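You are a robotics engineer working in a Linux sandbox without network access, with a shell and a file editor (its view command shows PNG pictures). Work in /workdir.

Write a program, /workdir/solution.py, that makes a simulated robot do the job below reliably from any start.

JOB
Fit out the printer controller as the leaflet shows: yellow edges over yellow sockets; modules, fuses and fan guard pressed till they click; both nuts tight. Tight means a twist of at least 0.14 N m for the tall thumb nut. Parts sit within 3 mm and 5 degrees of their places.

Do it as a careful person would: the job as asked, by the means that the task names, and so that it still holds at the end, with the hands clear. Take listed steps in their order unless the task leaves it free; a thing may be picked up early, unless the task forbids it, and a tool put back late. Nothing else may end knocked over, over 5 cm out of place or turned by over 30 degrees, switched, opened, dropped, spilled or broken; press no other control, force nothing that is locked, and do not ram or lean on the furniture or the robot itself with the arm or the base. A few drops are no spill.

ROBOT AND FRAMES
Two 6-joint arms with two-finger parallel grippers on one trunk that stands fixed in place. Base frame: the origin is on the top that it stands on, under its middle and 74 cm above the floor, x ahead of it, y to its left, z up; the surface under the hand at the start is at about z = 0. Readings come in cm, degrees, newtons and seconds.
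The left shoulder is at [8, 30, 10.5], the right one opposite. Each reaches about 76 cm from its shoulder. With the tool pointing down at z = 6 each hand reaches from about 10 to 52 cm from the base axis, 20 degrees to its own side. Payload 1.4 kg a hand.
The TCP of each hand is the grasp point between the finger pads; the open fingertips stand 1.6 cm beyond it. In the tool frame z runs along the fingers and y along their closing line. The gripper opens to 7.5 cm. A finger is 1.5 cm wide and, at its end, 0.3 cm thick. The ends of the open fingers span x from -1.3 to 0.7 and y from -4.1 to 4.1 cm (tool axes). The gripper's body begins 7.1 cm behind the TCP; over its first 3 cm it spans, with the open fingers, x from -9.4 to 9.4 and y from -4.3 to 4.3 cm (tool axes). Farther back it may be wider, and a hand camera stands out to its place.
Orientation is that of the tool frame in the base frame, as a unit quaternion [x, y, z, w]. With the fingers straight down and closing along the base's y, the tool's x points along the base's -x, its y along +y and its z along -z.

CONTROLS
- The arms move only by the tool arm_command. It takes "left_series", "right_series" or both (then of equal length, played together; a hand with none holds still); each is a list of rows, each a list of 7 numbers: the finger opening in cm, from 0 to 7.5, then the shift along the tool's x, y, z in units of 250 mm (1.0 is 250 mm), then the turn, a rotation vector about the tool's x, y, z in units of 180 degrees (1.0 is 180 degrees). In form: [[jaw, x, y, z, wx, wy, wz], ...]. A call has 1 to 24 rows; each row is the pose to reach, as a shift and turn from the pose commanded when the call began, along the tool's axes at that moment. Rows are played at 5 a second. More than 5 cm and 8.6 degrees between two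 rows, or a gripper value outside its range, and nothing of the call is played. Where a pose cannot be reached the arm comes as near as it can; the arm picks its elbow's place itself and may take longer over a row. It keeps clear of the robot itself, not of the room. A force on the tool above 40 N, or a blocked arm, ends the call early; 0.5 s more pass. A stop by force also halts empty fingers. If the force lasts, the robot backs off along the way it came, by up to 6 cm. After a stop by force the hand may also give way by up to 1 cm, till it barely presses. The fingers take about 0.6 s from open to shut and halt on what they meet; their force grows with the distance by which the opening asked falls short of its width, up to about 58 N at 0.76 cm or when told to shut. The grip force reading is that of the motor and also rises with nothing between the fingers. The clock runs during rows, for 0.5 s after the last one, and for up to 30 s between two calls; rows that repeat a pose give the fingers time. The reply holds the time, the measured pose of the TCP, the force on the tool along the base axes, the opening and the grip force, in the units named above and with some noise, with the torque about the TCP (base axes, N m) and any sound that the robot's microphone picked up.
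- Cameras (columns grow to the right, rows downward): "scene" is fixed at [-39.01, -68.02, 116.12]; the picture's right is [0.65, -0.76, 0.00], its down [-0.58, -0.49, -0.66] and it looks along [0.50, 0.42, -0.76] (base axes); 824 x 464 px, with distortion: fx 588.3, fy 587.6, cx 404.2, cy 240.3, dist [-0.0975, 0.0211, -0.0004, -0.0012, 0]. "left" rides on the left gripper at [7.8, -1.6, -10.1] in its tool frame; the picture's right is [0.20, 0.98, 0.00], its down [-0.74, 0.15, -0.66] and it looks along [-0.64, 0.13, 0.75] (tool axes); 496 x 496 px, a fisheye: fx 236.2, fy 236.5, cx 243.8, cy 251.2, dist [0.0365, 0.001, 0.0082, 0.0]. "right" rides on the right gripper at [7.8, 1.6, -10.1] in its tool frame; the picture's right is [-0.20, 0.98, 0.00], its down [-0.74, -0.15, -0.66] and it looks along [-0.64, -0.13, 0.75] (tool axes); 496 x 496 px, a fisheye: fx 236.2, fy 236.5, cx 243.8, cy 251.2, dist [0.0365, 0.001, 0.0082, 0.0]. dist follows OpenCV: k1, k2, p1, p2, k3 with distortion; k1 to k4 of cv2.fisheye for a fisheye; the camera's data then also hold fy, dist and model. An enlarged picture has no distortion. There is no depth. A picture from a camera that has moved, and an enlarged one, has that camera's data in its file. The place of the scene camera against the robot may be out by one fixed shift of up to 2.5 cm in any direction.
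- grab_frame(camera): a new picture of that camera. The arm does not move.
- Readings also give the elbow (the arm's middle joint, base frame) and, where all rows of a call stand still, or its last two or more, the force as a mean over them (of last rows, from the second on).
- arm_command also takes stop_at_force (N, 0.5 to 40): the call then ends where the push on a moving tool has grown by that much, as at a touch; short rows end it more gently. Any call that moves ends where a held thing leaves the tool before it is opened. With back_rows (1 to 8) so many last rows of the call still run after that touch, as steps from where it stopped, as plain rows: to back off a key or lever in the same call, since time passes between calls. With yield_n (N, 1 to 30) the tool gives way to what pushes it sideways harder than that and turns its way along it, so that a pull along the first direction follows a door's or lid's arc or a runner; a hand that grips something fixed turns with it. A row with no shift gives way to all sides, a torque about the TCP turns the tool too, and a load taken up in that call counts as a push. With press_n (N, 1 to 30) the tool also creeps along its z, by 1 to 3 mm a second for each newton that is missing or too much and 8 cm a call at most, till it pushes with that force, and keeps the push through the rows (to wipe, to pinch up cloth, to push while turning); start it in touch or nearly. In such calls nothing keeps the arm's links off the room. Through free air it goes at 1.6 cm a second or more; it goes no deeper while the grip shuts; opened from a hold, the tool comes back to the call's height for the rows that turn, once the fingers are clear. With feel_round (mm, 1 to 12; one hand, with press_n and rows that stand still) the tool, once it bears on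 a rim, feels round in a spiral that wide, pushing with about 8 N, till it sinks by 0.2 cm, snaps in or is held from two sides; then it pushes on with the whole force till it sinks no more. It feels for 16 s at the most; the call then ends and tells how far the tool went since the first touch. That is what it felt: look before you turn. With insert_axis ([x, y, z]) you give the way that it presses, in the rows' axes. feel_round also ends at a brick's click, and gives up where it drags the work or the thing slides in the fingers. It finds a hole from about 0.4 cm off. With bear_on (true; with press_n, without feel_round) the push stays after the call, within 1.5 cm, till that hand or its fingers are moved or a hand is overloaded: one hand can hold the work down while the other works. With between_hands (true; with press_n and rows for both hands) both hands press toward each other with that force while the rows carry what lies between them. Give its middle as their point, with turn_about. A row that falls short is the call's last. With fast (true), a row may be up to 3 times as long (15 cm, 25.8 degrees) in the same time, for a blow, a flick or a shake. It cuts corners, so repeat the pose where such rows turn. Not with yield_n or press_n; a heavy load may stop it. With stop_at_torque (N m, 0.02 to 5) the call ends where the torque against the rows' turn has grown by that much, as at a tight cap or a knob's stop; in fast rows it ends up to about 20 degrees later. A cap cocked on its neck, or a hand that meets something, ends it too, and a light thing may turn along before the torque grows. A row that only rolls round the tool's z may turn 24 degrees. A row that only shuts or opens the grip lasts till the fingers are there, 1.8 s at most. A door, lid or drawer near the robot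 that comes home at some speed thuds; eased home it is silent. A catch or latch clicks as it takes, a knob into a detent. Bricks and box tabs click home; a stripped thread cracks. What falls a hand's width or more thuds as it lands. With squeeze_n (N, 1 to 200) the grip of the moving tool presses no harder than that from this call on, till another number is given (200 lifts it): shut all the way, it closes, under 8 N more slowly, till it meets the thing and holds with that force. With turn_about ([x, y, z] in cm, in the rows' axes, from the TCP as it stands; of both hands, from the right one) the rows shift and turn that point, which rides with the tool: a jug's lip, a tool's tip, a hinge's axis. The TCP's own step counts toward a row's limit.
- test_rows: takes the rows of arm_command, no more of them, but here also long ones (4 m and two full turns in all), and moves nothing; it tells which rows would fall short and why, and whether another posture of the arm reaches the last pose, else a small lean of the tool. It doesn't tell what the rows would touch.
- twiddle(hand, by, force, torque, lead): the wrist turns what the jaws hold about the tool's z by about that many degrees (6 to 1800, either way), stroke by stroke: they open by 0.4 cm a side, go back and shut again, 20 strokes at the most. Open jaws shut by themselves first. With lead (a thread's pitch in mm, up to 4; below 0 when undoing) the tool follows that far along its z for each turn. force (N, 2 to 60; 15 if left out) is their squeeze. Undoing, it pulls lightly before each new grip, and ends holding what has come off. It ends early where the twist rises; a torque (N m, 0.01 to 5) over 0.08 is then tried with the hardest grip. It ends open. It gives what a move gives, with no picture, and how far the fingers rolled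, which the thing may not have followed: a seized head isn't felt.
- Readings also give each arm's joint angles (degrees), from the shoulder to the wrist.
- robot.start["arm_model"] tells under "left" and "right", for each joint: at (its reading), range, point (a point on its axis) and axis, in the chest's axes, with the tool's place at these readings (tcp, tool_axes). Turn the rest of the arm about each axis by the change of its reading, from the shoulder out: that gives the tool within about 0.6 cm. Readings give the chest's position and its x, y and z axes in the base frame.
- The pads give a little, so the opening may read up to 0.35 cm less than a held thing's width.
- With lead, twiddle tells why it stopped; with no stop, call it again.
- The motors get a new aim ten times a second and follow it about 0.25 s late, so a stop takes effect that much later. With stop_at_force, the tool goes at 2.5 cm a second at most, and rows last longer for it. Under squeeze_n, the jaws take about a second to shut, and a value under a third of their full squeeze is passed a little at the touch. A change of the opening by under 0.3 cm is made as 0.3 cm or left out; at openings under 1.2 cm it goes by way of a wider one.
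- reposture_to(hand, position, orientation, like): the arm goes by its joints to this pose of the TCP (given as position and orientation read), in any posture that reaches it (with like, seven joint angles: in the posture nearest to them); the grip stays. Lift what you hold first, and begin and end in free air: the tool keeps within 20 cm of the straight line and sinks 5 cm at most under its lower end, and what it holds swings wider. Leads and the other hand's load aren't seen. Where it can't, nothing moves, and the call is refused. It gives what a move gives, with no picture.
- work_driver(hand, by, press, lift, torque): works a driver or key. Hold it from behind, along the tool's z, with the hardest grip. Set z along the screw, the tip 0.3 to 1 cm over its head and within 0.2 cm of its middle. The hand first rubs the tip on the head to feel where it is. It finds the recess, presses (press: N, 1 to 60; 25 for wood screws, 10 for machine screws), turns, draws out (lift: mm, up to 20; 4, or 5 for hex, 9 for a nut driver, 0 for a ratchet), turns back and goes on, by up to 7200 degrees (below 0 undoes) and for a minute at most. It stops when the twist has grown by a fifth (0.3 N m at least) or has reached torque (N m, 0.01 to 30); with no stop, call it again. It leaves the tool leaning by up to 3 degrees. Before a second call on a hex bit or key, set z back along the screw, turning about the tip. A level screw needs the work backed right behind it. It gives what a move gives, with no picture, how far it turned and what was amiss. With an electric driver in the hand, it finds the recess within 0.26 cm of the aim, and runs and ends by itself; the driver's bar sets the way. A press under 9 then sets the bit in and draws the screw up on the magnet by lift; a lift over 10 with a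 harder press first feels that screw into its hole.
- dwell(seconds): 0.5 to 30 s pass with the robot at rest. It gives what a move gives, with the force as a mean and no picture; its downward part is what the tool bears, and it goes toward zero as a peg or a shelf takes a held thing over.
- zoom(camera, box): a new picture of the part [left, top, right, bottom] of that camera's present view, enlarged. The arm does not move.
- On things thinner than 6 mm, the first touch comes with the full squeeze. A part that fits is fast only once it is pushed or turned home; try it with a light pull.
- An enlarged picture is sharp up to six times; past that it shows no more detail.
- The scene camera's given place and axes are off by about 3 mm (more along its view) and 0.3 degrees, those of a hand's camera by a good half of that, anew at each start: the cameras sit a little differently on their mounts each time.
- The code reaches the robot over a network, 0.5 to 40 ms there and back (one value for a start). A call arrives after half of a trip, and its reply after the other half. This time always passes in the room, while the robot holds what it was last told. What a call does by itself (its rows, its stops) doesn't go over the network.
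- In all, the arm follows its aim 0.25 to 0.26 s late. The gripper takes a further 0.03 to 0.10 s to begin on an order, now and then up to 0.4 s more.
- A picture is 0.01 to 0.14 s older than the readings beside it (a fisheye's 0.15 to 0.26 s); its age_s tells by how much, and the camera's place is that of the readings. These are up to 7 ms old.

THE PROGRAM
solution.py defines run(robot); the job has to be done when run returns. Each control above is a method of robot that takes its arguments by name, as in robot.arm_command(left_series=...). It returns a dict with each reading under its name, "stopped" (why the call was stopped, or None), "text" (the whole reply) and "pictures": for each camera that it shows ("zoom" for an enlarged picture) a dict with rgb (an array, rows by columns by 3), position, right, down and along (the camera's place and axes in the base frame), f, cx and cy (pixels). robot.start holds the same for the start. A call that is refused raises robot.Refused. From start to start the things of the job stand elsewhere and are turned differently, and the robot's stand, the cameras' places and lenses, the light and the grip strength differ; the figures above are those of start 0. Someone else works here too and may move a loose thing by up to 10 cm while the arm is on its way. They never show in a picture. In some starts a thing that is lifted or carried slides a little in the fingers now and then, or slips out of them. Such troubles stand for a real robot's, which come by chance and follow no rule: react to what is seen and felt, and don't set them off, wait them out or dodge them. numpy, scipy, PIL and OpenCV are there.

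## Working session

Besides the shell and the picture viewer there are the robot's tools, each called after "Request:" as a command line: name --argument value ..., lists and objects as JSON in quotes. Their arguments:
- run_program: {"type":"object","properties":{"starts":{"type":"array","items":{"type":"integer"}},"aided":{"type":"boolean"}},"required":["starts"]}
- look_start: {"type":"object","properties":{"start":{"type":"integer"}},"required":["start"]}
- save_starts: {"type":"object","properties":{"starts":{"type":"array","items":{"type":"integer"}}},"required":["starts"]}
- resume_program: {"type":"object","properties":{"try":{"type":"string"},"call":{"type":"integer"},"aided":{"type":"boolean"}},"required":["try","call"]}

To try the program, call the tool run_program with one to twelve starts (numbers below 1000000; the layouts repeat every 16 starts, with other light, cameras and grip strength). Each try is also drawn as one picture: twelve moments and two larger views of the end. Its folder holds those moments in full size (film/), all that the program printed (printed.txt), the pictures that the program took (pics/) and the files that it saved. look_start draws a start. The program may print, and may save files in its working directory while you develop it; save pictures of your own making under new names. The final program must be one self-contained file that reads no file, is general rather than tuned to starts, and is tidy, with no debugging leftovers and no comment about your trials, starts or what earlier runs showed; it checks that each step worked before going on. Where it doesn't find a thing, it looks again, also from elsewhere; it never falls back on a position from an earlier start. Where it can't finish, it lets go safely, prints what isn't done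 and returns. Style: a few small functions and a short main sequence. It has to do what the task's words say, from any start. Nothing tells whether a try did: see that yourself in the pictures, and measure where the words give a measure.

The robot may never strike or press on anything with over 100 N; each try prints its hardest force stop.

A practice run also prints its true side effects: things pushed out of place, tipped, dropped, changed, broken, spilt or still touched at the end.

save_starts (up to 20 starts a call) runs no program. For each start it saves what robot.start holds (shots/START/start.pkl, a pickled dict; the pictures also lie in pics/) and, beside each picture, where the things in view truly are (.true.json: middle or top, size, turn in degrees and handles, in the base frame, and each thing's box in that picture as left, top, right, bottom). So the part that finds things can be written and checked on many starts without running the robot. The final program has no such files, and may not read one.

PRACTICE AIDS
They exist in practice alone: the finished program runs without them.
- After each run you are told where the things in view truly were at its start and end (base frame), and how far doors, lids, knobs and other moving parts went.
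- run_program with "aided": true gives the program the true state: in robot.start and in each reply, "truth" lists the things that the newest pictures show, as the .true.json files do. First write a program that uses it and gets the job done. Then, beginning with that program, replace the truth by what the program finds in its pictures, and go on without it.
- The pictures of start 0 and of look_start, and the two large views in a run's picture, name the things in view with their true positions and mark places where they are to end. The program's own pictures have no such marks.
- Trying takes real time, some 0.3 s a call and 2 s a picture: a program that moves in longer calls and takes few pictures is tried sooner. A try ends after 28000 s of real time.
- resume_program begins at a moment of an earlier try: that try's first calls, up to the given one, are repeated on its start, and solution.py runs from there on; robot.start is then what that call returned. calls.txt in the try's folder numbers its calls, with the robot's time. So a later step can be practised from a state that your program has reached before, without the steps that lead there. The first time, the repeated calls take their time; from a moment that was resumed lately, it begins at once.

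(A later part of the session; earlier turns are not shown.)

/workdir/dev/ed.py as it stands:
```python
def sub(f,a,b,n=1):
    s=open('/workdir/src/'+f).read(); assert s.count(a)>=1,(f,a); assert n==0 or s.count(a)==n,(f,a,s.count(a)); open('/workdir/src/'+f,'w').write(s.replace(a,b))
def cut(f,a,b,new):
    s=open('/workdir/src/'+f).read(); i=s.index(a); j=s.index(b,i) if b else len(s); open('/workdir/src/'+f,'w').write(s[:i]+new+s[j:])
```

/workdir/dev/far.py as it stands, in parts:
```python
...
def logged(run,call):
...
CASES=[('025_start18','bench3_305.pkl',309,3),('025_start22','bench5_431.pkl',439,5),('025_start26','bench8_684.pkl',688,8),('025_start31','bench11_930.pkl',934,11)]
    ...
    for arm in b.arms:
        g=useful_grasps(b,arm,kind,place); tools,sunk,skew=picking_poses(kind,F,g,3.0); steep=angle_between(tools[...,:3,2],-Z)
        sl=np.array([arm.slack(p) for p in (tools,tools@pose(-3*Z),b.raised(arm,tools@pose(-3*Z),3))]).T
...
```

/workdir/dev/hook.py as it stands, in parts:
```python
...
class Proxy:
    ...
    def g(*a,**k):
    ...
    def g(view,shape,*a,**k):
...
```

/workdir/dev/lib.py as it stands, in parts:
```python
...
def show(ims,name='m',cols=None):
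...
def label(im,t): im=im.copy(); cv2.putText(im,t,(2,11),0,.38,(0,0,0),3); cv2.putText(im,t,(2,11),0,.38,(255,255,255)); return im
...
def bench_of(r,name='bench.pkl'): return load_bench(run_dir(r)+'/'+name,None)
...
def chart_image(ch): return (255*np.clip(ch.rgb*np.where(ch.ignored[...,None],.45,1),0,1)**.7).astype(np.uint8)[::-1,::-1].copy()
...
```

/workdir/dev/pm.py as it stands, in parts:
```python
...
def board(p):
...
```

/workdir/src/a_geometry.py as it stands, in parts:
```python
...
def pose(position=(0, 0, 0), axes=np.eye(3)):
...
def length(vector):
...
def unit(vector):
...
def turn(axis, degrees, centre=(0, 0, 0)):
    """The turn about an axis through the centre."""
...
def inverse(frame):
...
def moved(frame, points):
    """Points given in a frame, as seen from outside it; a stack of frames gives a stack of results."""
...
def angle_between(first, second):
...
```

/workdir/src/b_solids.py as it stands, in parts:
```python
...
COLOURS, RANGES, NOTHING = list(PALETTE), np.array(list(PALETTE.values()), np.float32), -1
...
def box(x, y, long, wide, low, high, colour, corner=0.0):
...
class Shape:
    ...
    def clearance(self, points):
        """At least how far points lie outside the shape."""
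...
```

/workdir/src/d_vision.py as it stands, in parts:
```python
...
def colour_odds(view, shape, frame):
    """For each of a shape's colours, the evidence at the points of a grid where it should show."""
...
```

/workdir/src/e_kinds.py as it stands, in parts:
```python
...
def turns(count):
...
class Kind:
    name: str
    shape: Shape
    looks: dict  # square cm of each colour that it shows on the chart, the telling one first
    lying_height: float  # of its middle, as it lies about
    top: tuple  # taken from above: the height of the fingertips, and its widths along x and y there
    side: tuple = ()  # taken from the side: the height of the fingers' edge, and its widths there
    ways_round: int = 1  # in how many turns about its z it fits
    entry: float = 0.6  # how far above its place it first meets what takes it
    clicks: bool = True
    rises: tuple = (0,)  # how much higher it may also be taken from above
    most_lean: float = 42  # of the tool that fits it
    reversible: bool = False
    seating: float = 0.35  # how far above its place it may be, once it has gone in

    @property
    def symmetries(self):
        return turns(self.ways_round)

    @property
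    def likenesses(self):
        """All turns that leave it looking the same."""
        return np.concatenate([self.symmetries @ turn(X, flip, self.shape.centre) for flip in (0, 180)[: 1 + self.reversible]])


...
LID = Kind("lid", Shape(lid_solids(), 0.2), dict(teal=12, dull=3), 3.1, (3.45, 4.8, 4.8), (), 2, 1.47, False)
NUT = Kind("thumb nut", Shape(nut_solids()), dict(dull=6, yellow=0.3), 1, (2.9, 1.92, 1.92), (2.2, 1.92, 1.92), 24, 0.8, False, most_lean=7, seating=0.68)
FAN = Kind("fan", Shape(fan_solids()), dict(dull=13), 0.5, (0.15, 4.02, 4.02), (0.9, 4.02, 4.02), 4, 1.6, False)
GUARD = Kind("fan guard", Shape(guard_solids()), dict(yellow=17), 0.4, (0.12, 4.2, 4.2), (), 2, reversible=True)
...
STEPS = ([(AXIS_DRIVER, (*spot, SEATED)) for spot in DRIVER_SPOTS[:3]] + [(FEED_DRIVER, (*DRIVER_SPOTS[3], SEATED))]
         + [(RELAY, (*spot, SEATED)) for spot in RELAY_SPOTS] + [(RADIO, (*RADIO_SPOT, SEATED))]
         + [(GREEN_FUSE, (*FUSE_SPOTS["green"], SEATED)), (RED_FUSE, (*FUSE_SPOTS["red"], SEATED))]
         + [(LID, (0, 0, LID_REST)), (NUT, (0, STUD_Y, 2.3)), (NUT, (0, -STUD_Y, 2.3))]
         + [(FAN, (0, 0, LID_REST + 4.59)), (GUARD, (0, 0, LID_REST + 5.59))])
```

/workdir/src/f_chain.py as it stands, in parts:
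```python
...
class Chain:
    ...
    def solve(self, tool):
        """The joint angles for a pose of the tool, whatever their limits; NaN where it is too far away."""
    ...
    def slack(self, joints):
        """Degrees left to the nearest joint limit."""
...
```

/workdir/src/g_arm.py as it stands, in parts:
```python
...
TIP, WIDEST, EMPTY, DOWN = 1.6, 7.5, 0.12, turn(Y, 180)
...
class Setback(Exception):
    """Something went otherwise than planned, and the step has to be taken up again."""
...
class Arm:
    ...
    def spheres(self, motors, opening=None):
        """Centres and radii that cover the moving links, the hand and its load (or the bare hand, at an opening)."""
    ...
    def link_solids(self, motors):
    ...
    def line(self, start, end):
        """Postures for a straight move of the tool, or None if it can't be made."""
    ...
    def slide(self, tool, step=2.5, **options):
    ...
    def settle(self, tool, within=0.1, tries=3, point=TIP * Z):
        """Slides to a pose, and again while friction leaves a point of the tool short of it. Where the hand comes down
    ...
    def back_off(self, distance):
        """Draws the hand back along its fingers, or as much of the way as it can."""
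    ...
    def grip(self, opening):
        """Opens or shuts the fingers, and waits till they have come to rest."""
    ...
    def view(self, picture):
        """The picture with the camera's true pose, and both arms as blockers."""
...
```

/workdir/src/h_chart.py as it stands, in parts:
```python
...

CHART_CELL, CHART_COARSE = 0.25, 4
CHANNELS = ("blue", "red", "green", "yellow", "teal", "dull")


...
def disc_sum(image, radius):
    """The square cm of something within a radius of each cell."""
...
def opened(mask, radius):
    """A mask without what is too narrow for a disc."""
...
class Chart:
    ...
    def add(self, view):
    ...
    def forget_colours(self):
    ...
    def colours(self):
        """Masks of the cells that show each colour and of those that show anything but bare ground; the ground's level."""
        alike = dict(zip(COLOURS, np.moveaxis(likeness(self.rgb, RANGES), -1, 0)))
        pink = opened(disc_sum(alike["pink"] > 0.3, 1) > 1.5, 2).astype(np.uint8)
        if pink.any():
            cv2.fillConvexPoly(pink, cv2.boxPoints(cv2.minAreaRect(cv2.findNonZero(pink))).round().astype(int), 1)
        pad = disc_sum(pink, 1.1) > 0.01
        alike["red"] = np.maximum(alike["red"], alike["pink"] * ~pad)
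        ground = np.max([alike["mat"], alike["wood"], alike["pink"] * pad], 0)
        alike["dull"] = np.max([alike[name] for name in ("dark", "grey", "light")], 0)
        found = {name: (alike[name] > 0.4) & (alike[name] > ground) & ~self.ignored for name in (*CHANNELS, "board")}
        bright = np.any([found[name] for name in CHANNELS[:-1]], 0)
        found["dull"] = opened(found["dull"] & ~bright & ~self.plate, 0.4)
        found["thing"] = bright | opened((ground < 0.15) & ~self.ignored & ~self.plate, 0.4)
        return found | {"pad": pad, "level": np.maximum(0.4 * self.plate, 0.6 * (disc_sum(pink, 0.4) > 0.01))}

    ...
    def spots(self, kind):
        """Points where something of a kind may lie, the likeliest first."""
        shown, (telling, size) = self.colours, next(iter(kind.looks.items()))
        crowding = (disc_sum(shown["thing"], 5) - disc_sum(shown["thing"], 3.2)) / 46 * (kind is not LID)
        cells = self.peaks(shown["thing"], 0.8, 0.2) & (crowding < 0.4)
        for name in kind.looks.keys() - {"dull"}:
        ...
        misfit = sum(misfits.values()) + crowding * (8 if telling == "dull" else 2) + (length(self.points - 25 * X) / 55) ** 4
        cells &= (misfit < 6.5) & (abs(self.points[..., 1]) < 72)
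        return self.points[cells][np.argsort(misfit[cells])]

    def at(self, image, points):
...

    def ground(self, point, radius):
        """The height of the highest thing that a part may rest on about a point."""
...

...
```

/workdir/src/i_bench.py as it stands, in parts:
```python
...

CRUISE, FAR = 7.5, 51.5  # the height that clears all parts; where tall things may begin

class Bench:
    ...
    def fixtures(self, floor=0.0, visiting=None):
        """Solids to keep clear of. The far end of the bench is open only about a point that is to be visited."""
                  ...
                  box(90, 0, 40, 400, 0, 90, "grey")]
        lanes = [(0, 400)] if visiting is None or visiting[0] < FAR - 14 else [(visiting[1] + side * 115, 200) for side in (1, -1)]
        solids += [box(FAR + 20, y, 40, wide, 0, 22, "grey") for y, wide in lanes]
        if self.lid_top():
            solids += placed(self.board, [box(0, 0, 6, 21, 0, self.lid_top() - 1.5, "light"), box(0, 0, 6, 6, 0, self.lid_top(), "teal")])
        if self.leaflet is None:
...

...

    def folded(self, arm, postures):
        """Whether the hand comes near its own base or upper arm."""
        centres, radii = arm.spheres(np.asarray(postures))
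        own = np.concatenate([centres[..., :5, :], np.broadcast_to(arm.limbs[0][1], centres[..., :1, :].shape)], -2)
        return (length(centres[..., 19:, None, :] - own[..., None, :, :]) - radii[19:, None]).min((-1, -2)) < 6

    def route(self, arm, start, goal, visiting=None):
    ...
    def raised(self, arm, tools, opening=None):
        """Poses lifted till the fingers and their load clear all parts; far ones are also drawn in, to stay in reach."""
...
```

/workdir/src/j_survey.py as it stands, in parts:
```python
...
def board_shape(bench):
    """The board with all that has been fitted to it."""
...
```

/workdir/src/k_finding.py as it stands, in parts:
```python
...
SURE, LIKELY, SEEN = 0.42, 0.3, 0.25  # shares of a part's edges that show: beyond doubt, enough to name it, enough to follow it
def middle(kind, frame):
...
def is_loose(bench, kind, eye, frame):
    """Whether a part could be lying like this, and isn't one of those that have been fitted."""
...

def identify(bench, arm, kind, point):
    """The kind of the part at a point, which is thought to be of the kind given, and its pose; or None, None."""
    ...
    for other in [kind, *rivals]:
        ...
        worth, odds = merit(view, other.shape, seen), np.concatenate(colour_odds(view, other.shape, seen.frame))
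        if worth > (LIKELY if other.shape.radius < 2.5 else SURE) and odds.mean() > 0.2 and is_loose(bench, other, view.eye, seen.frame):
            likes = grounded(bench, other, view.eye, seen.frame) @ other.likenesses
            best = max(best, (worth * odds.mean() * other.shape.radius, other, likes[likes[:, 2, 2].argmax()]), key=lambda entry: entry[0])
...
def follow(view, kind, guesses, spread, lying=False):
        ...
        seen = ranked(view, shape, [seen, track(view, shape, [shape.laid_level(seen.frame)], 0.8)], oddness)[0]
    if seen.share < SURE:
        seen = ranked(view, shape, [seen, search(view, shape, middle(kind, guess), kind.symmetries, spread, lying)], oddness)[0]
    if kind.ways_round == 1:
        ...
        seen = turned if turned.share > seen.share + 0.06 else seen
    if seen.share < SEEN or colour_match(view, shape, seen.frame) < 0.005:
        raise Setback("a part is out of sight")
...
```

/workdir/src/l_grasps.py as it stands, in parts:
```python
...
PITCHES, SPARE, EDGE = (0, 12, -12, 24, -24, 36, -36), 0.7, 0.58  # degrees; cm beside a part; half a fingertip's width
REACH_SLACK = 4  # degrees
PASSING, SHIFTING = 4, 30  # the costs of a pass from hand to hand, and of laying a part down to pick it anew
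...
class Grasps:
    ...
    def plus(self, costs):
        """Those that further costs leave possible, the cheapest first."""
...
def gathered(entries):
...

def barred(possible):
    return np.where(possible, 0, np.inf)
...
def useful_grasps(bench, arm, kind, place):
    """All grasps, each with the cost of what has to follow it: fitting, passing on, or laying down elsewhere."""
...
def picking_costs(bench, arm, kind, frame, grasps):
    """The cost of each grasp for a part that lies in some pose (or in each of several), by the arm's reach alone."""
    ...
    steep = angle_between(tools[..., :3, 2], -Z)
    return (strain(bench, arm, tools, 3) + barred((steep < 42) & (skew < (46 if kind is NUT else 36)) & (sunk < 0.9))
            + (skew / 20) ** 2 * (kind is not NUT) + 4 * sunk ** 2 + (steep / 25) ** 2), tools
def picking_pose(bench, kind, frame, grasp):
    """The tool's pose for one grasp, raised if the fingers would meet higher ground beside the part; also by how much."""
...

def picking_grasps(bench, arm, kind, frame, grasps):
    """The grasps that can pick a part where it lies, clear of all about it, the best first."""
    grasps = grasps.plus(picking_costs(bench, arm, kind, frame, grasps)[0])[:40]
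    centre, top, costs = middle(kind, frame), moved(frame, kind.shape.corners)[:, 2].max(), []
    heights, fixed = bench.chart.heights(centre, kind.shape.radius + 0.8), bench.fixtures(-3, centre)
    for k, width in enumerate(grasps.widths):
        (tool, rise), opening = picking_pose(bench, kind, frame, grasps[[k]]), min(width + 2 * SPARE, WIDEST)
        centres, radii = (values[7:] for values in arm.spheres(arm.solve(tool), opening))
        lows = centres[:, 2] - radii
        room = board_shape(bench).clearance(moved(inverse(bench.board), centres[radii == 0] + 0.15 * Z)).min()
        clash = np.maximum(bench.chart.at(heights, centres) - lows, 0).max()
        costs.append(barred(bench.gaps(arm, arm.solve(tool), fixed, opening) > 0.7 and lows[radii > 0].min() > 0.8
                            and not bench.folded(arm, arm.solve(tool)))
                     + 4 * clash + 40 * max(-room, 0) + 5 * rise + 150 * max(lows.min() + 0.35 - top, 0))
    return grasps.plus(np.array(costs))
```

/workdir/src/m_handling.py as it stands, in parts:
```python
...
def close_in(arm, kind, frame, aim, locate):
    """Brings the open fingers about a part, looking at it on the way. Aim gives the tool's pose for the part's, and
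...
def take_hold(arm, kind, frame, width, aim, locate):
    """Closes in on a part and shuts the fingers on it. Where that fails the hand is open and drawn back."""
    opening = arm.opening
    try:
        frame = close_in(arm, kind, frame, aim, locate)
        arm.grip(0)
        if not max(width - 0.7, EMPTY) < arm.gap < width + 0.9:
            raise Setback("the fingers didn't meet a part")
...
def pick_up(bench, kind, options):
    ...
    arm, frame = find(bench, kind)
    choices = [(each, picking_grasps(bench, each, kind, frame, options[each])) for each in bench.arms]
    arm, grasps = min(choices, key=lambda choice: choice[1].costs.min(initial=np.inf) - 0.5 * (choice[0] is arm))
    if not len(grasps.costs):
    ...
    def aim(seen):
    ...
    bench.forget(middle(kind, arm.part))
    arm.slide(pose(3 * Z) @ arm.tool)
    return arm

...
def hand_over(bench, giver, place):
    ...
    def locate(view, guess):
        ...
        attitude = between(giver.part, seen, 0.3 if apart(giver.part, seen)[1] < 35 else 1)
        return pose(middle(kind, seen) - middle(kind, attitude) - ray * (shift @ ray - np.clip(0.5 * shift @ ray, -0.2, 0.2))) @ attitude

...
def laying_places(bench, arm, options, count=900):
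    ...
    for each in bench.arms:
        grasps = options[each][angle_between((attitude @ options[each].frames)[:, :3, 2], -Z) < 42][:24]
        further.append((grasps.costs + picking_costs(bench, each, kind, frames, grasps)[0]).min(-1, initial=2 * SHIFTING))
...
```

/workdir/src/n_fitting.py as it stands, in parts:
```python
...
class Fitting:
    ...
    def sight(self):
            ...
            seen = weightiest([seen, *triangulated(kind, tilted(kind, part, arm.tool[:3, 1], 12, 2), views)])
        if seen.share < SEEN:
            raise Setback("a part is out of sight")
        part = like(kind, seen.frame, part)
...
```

View /workdir/pics/m.png

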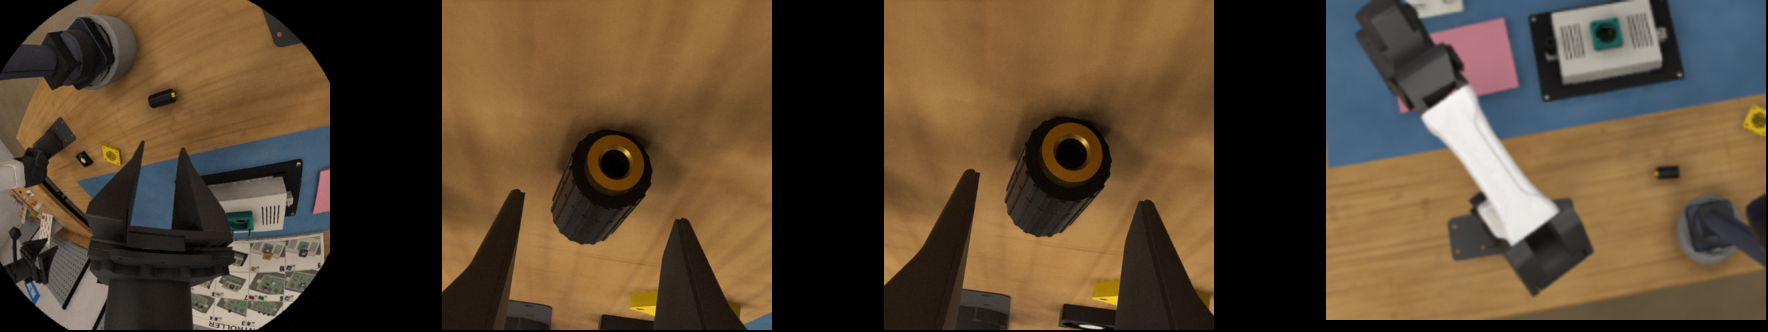

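```bash
cd /workdir/dev; cp -r ../src ../src_025; python - <<'EOF'
from ed import *
# kinds
sub('e_kinds','''    seating: float = 0.35  # how far above its place it may be, once it has gone in
''','''    seating: float = 0.35  # how far above its place it may be, once it has gone in
    clarity: float = 1  # how well its edges show
''')
sub('e_kinds','24, 0.8, False, most_lean=7, seating=0.68)','24, 0.8, False,\n           most_lean=7, seating=0.68, clarity=0.65)')
# finding
sub('k_finding','''def identify(bench''','''def shows_its_colour(view, kind, frame):
    telling = next(iter(kind.looks))
    odds = dict(zip(np.array(COLOURS)[np.unique(kind.shape.colours)], colour_odds(view, kind.shape, frame)))
    return telling not in odds or odds[telling].sum() > 0.7 * max(len(odds[telling]), 12)


def identify(bench''')
sub('k_finding','''        if worth > (LIKELY if other.shape.radius < 2.5 else SURE) and odds.mean() > 0.2 and is_loose(bench, other, view.eye, seen.frame):
''','''        if (worth > (LIKELY if other.shape.radius < 2.5 else SURE) and odds.mean() > 0.2
                and shows_its_colour(view, other, seen.frame) and is_loose(bench, other, view.eye, seen.frame)):
''')
sub('k_finding','    if seen.share < SURE:\n','    if seen.share < SURE * kind.clarity:\n')
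sub('k_finding','if seen.share < SEEN or colour','if seen.share < SEEN * kind.clarity or colour')
sub('n_fitting','''        if seen.share < SEEN:
            raise Setback("a part is out of sight")''','''        if seen.share < SEEN * kind.clarity:
            raise Setback("a part is out of sight")''')
# chart: tall things
sub('h_chart','CHART_CELL, CHART_COARSE = 0.25, 4\n','CHART_CELL, CHART_COARSE = 0.25, 4\nFAR = 51.5  # where tall things may begin\n')
sub('i_bench','CRUISE, FAR = 7.5, 51.5  # the height that clears all parts; where tall things may begin','CRUISE = 7.5  # the height that clears all parts')
sub('h_chart','''        return found | {"pad": pad,''','''        bulky = opened((disc_sum(found["thing"], 1.5) > 2.5) | (self.quality == 0) & ~self.ignored, 3)
        found["tall"] = bulky & (self.points[..., 0] > FAR) & (disc_sum(found["teal"], 14) < 4)
        return found | {"pad": pad,''')
sub('h_chart','''        """Masks of the cells that show each colour and of those that show anything but bare ground; the ground's level."""''','''        """Masks of the cells that show each colour, of those that show anything but bare ground, and of the far ones
        where something tall may stand; the ground's level."""''')
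sub('h_chart','''        cells &= (misfit < 6.5) & (abs(self.points[..., 1]) < 72)
''','''        cells &= (misfit < 6.5) & (abs(self.points[..., 1]) < 72) & (disc_sum(shown["tall"], 2) < 0.1)
''')
sub('h_chart','''    def ground(self, point''','''    def lane(self, y):
        """How far the bench's far end is open on either side of a line."""
        lines = self.points[0, :, 1]
        shut = np.r_[lines[[0, -1]], lines[self.colours["tall"][self.points[:, 0, 0] < 63].any(0)]]
        return shut[shut <= y].max(initial=lines[0]), shut[shut >= y].min(initial=lines[-1])

    def ground(self, point''')
sub('i_bench','''        lanes = [(0, 400)] if visiting is None or visiting[0] < FAR - 14 else [(visiting[1] + side * 115, 200) for side in (1, -1)]
        solids += [box(FAR + 20, y, 40, wide, 0, 22, "grey") for y, wide in lanes]
''','''        lane = (0, 0) if visiting is None or visiting[0] < FAR - 14 else self.chart.lane(visiting[1])
        solids += [box(FAR + 20, y, 40, 200, 0, 22, "grey") for y in np.add(lane, (-100, 100))]
''')
sub('i_bench','''    def folded(self, arm, postures):
        """Whether the hand comes near its own base or upper arm."""
''','''    def folded(self, arm, postures):
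        return self.own_room(arm, postures) < 0

    def own_room(self, arm, postures):
        """How far the hand stays from its own base and upper arm."""
''')
sub('i_bench',".min((-1, -2)) < 6\n",".min((-1, -2)) - 6\n")
# grasps
sub('l_grasps','''def barred(possible):''','''def shifting_grasps(bench, kind, frame):
    """Ways to nip a part however it lies, only to bring it elsewhere. The fingers turn it square as they shut."""
    corners, centre, entries = moved(frame, kind.shape.corners), middle(kind, frame), []
    tip = np.r_[centre[:2], max(centre[2] - 0.4, corners[:, 2].min())]
    for attitude in turns(24) @ turn(Z, bench.random.uniform(0, 15)):
        closing = attitude[:3, 1] @ frame[:3, :3]
        closing = np.array([length(closing[:2]), 0, closing[2]]) if kind is NUT else closing
        askew, size = np.degrees(np.arccos(abs(closing).max())), kind.shape.sizes[abs(closing).argmax()]
        entries += [(inverse(frame) @ pose(tip + EDGE * abs(np.sin(np.radians(pitch))) * Z) @ attitude @ DOWN @ turn(Y, pitch) @ pose(-TIP * Z),
                     (size + np.ptp(corners @ attitude[:3, 1])) / 2, SHIFTING + 6 + (askew / 12) ** 2 + bench.random.uniform(0, 2))
                    for pitch in np.linspace(-STEEPEST + 1, STEEPEST - 1, 9)]
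    return gathered(entries)


def barred(possible):''')
sub('l_grasps','REACH_SLACK = 4  # degrees','REACH_SLACK, STEEPEST = 4, 44  # degrees that the joints keep to spare; the most that a picking hand leans')
sub('l_grasps','barred((steep < 42) &','barred((steep < STEEPEST) &')
sub('m_handling','[:, :3, 2], -Z) < 42][:24]','[:, :3, 2], -Z) < STEEPEST][:24]')
cut('l_grasps','def picking_grasps(',None,'''def picking_grasps(bench, arm, kind, frame, grasps):
    """The grasps that can pick a part where it lies, clear of all about it, the best first."""
    costs, tools = picking_costs(bench, arm, kind, frame, grasps)
    centre, top = middle(kind, frame), moved(frame, kind.shape.corners)[:, 2].max()
    postures = arm.solve(np.array([tools, bench.raised(arm, tools @ pose(-3 * Z), 3)])[:, np.isfinite(costs)])
    fixed = bench.fixtures(-9, centre) + arm.other.link_solids(arm.other.motors)[:1]
    gaps, own_room = bench.gaps(arm, postures, fixed, 4).min(0), bench.own_room(arm, postures[0])
    costs[np.isfinite(costs)] += barred((gaps > 0.6) & (own_room > 0)) + 3 * np.maximum(3 - gaps, 0) + 1.5 * np.maximum(3 - own_room, 0)
    grasps, heights, costs = grasps.plus(costs)[:30], bench.chart.heights(centre, kind.shape.radius + 0.8), []
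    for k, width in enumerate(grasps.widths):
        tool, rise = picking_pose(bench, kind, frame, grasps[[k]])
        centres, radii = (values[7:] for values in arm.spheres(arm.solve(tool), min(width + 2 * SPARE, WIDEST)))
        lows = centres[:, 2] - radii
        room = board_shape(bench).clearance(moved(inverse(bench.board), centres[radii == 0] + 0.15 * Z)).min()
        clash = np.maximum(bench.chart.at(heights, centres) - lows, 0).max()
        costs.append(barred(lows[radii > 0].min() > 0.8) + 4 * clash + 40 * max(-room, 0) + 5 * rise + 150 * max(lows.min() + 0.35 - top, 0))
    return grasps.plus(np.array(costs))
''')
# handling
sub('m_handling','''    choices = [(each, picking_grasps(bench, each, kind, frame, options[each])) for each in bench.arms]
''','''    choices = [(each, picking_grasps(bench, each, kind, frame, options[each] + shifting_grasps(bench, kind, frame))) for each in bench.arms]
''')
sub('m_handling','''    arm.slide(pose(3 * Z) @ arm.tool)
    return arm''','''    arm.back_off(3.5)
    return arm''')
sub('m_handling','''    """Closes in on a part and shuts the fingers on it. Where that fails the hand is open and drawn back."""
    opening = arm.opening
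    try:
        frame = close_in(arm, kind, frame, aim, locate)
        arm.grip(0)
''','''    """Closes in on a part and shuts the fingers on it. If they shut on nothing, it is farther away than it seemed.
    Where it all fails the hand is open and drawn back."""
    opening = arm.opening
    try:
        frame = close_in(arm, kind, frame, aim, locate)
        arm.grip(0)
        for _ in range(2):
            if arm.gap < EMPTY:
                arm.grip(opening)
                frame = pose(0.2 * (unit(middle(kind, frame) - (arm.tool @ arm.mount)[:3, 3]) + arm.tool[:3, 2])) @ frame
                arm.settle(aim(frame), 0.12, 2)
                arm.grip(0)
''')
sub('m_handling','''        return pose(middle(kind, seen) - middle(kind, attitude) - ray * (shift @ ray - np.clip(0.5 * shift @ ray, -0.2, 0.2))) @ attitude''','''        return pose(middle(kind, seen) - middle(kind, attitude) + ray * (0.1 - 0.5 * shift @ ray)) @ attitude''')
EOF
cat > far2.py <<'EOF'
from far import *
ims=[]
for run,bn,call,step in CASES:
    b=bench_of(run,bn); b.chart.forget_colours(); kind,place=STEPS[step]; F=logged(run,call); c=middle(kind,F)
    print(run,kind.name,c,'lane',b.chart.lane(c[1]))
    for arm in b.arms:
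        t=time.time(); g=picking_grasps(b,arm,kind,F,useful_grasps(b,arm,kind,place)+shifting_grasps(b,kind,F)); print(' ',arm.side,len(g.costs),'%.1fs'%(time.time()-t))
        for k in range(min(4,len(g.costs))):
            T,rise=picking_pose(b,kind,F,g[[k]]); q=arm.solve(T)
            print('    cost %.1f w %.2f steep %.0f tip z %.2f slack %.0f gap %.1f own %.1f'%(g.costs[k],g.widths[k],angle_between(T[:3,2],-Z),moved(T,TIP*Z)[2],arm.slack(T),b.gaps(arm,q,b.fixtures(-9,c),4),b.own_room(arm,q)),q.round(),'closing',(T[:3,1]@F[:3,:3]).round(2))
for r in sorted(glob.glob('/workdir/runs/025_*')):
    b=bench_of(r,os.path.basename(glob.glob(r+'/bench0_*')[0])); b.chart.forget_colours(); im=chart_image(b.chart); t=b.chart.colours['tall'][::-1,::-1]
    im[t&~cv2.erode(t.astype(np.uint8),np.ones((3,3))).astype(bool)]=(255,0,255); ims.append(label(im[:90],r[-2:]+' '+str(b.board[:2,3].round())))
show(ims,cols=2)
EOF
export OMP_NUM_THREADS=1; python far2.py
```

```text
Traceback (most recent call last):
  File "<stdin>", line 3, in <module>
  File "/workdir/dev/ed.py", line 2, in sub
    s=open('/workdir/src/'+f).read(); assert s.count(a)>=1,(f,a); assert n==0 or s.count(a)==n,(f,a,s.count(a)); open('/workdir/src/'+f,'w').write(s.replace(a,b))
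      ~~~~^^^^^^^^^^^^^^^^^^^
FileNotFoundError: [Errno 2] No such file or directory: '/workdir/src/e_kinds'
Traceback (most recent call last):
  File "/workdir/dev/far2.py", line 5, in <module>
    print(run,kind.name,c,'lane',b.chart.lane(c[1]))
                                 ^^^^^^^^^^^^
AttributeError: 'Chart' object has no attribute 'lane'. Did you mean: 'plate'?
```

View /workdir/pics/m.png

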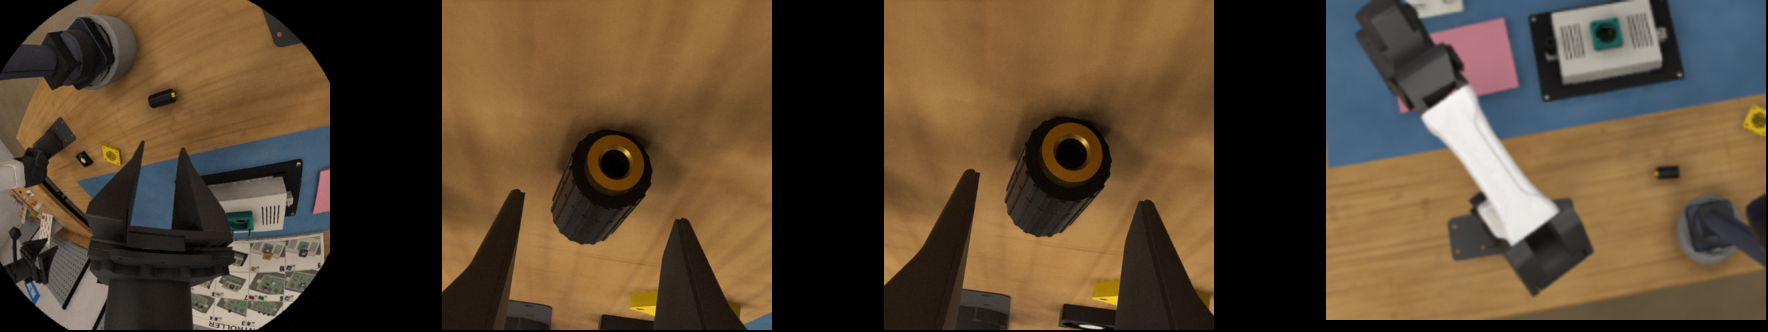

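```bash
cd /workdir; ls; wc -l src/*; cat dev/ed.py; cat src/e_kinds.py
```

```text
dev
pics
runs
shots
solution.py
src
src_025
start0
    89 src/a_geometry.py
   132 src/b_solids.py
    91 src/c_models.py
   257 src/d_vision.py
    59 src/e_kinds.py
    47 src/f_chain.py
   255 src/g_arm.py
   120 src/h_chart.py
   121 src/i_bench.py
   143 src/j_survey.py
   109 src/k_finding.py
   164 src/l_grasps.py
   180 src/m_handling.py
   195 src/n_fitting.py
    51 src/o_main.py
  2013 total
def sub(f,a,b,n=1):
    s=open('/workdir/src/'+f).read(); assert s.count(a)>=1,(f,a); assert n==0 or s.count(a)==n,(f,a,s.count(a)); open('/workdir/src/'+f,'w').write(s.replace(a,b))
def cut(f,a,b,new):
    s=open('/workdir/src/'+f).read(); i=s.index(a); j=s.index(b,i) if b else len(s); open('/workdir/src/'+f,'w').write(s[:i]+new+s[j:])
# ---------------------------------------------------------------- kinds of parts, and the leaflet's steps

def turns(count):
    return turn(Z, np.arange(count) * 360 / count)


@dataclass(eq=False)
class Kind:
    name: str
    shape: Shape
    looks: dict  # square cm of each colour that it shows on the chart, the telling one first
    lying_height: float  # of its middle, as it lies about
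    top: tuple  # taken from above: the height of the fingertips, and its widths along x and y there
    side: tuple = ()  # taken from the side: the height of the fingers' edge, and its widths there
    ways_round: int = 1  # in how many turns about its z it fits
    entry: float = 0.6  # how far above its place it first meets what takes it
    clicks: bool = True
    rises: tuple = (0,)  # how much higher it may also be taken from above
    most_lean: float = 42  # of the tool that fits it
    reversible: bool = False
    seating: float = 0.35  # how far above its place it may be, once it has gone in

    @property
    def symmetries(self):
        return turns(self.ways_round)

    @property
    def likenesses(self):
        """All turns that leave it looking the same."""
        return np.concatenate([self.symmetries @ turn(X, flip, self.shape.centre) for flip in (0, 180)[: 1 + self.reversible]])


def driver(name, colour):
    return Kind(name, Shape(driver_solids(colour)), {colour: 2.2, "yellow": 0.6}, 0.9, (1.4, 1.4, 1.07), (1.2, 2.03, 1.51), rises=(0, 0.25))


def fuse(colour):
    return Kind(f"{colour} fuse", Shape(fuse_solids(colour), 0.07), {colour: 2.2}, 0.4, (1.25, 0.5, 1.9), (1.15, 0.38, 1.9), 2, rises=(0, 0.15))


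AXIS_DRIVER, FEED_DRIVER = driver("axis driver", "blue"), driver("feed driver", "red")
GREEN_FUSE, RED_FUSE = fuse("green"), fuse("red")
RELAY = Kind("relay", Shape(relay_solids()), dict(dull=3.8, yellow=0.2), 0.9, (1.55, 1.87, 1.56), (1.4, 1.87, 1.56), rises=(0, 0.25))
RADIO = Kind("radio", Shape(radio_solids()), dict(blue=1.8, dull=4.3), 0.9, (0.35, 2.89, 2.39), (1.2, 2.89, 2.39), rises=(0, 0.35))
LID = Kind("lid", Shape(lid_solids(), 0.2), dict(teal=12, dull=3), 3.1, (3.45, 4.8, 4.8), (), 2, 1.47, False)
NUT = Kind("thumb nut", Shape(nut_solids()), dict(dull=6, yellow=0.3), 1, (2.9, 1.92, 1.92), (2.2, 1.92, 1.92), 24, 0.8, False, most_lean=7, seating=0.68)
FAN = Kind("fan", Shape(fan_solids()), dict(dull=13), 0.5, (0.15, 4.02, 4.02), (0.9, 4.02, 4.02), 4, 1.6, False)
GUARD = Kind("fan guard", Shape(guard_solids()), dict(yellow=17), 0.4, (0.12, 4.2, 4.2), (), 2, reversible=True)
KINDS = [AXIS_DRIVER, FEED_DRIVER, RELAY, RADIO, GREEN_FUSE, RED_FUSE, LID, NUT, FAN, GUARD]
ALIKE = [{AXIS_DRIVER, RADIO, RELAY, NUT, FAN}, {FEED_DRIVER, RED_FUSE}]
BOARD = Shape(board_solids(), 0.15)
LEAFLET = Shape(placed(turn(Y, -63), [box(14.85, 0, 29.7, 42, -0.1, 0, "light")]), 0.5)

LID_REST = 1.6
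STEPS = ([(AXIS_DRIVER, (*spot, SEATED)) for spot in DRIVER_SPOTS[:3]] + [(FEED_DRIVER, (*DRIVER_SPOTS[3], SEATED))]
         + [(RELAY, (*spot, SEATED)) for spot in RELAY_SPOTS] + [(RADIO, (*RADIO_SPOT, SEATED))]
         + [(GREEN_FUSE, (*FUSE_SPOTS["green"], SEATED)), (RED_FUSE, (*FUSE_SPOTS["red"], SEATED))]
         + [(LID, (0, 0, LID_REST)), (NUT, (0, STUD_Y, 2.3)), (NUT, (0, -STUD_Y, 2.3))]
         + [(FAN, (0, 0, LID_REST + 4.59)), (GUARD, (0, 0, LID_REST + 5.59))])
```

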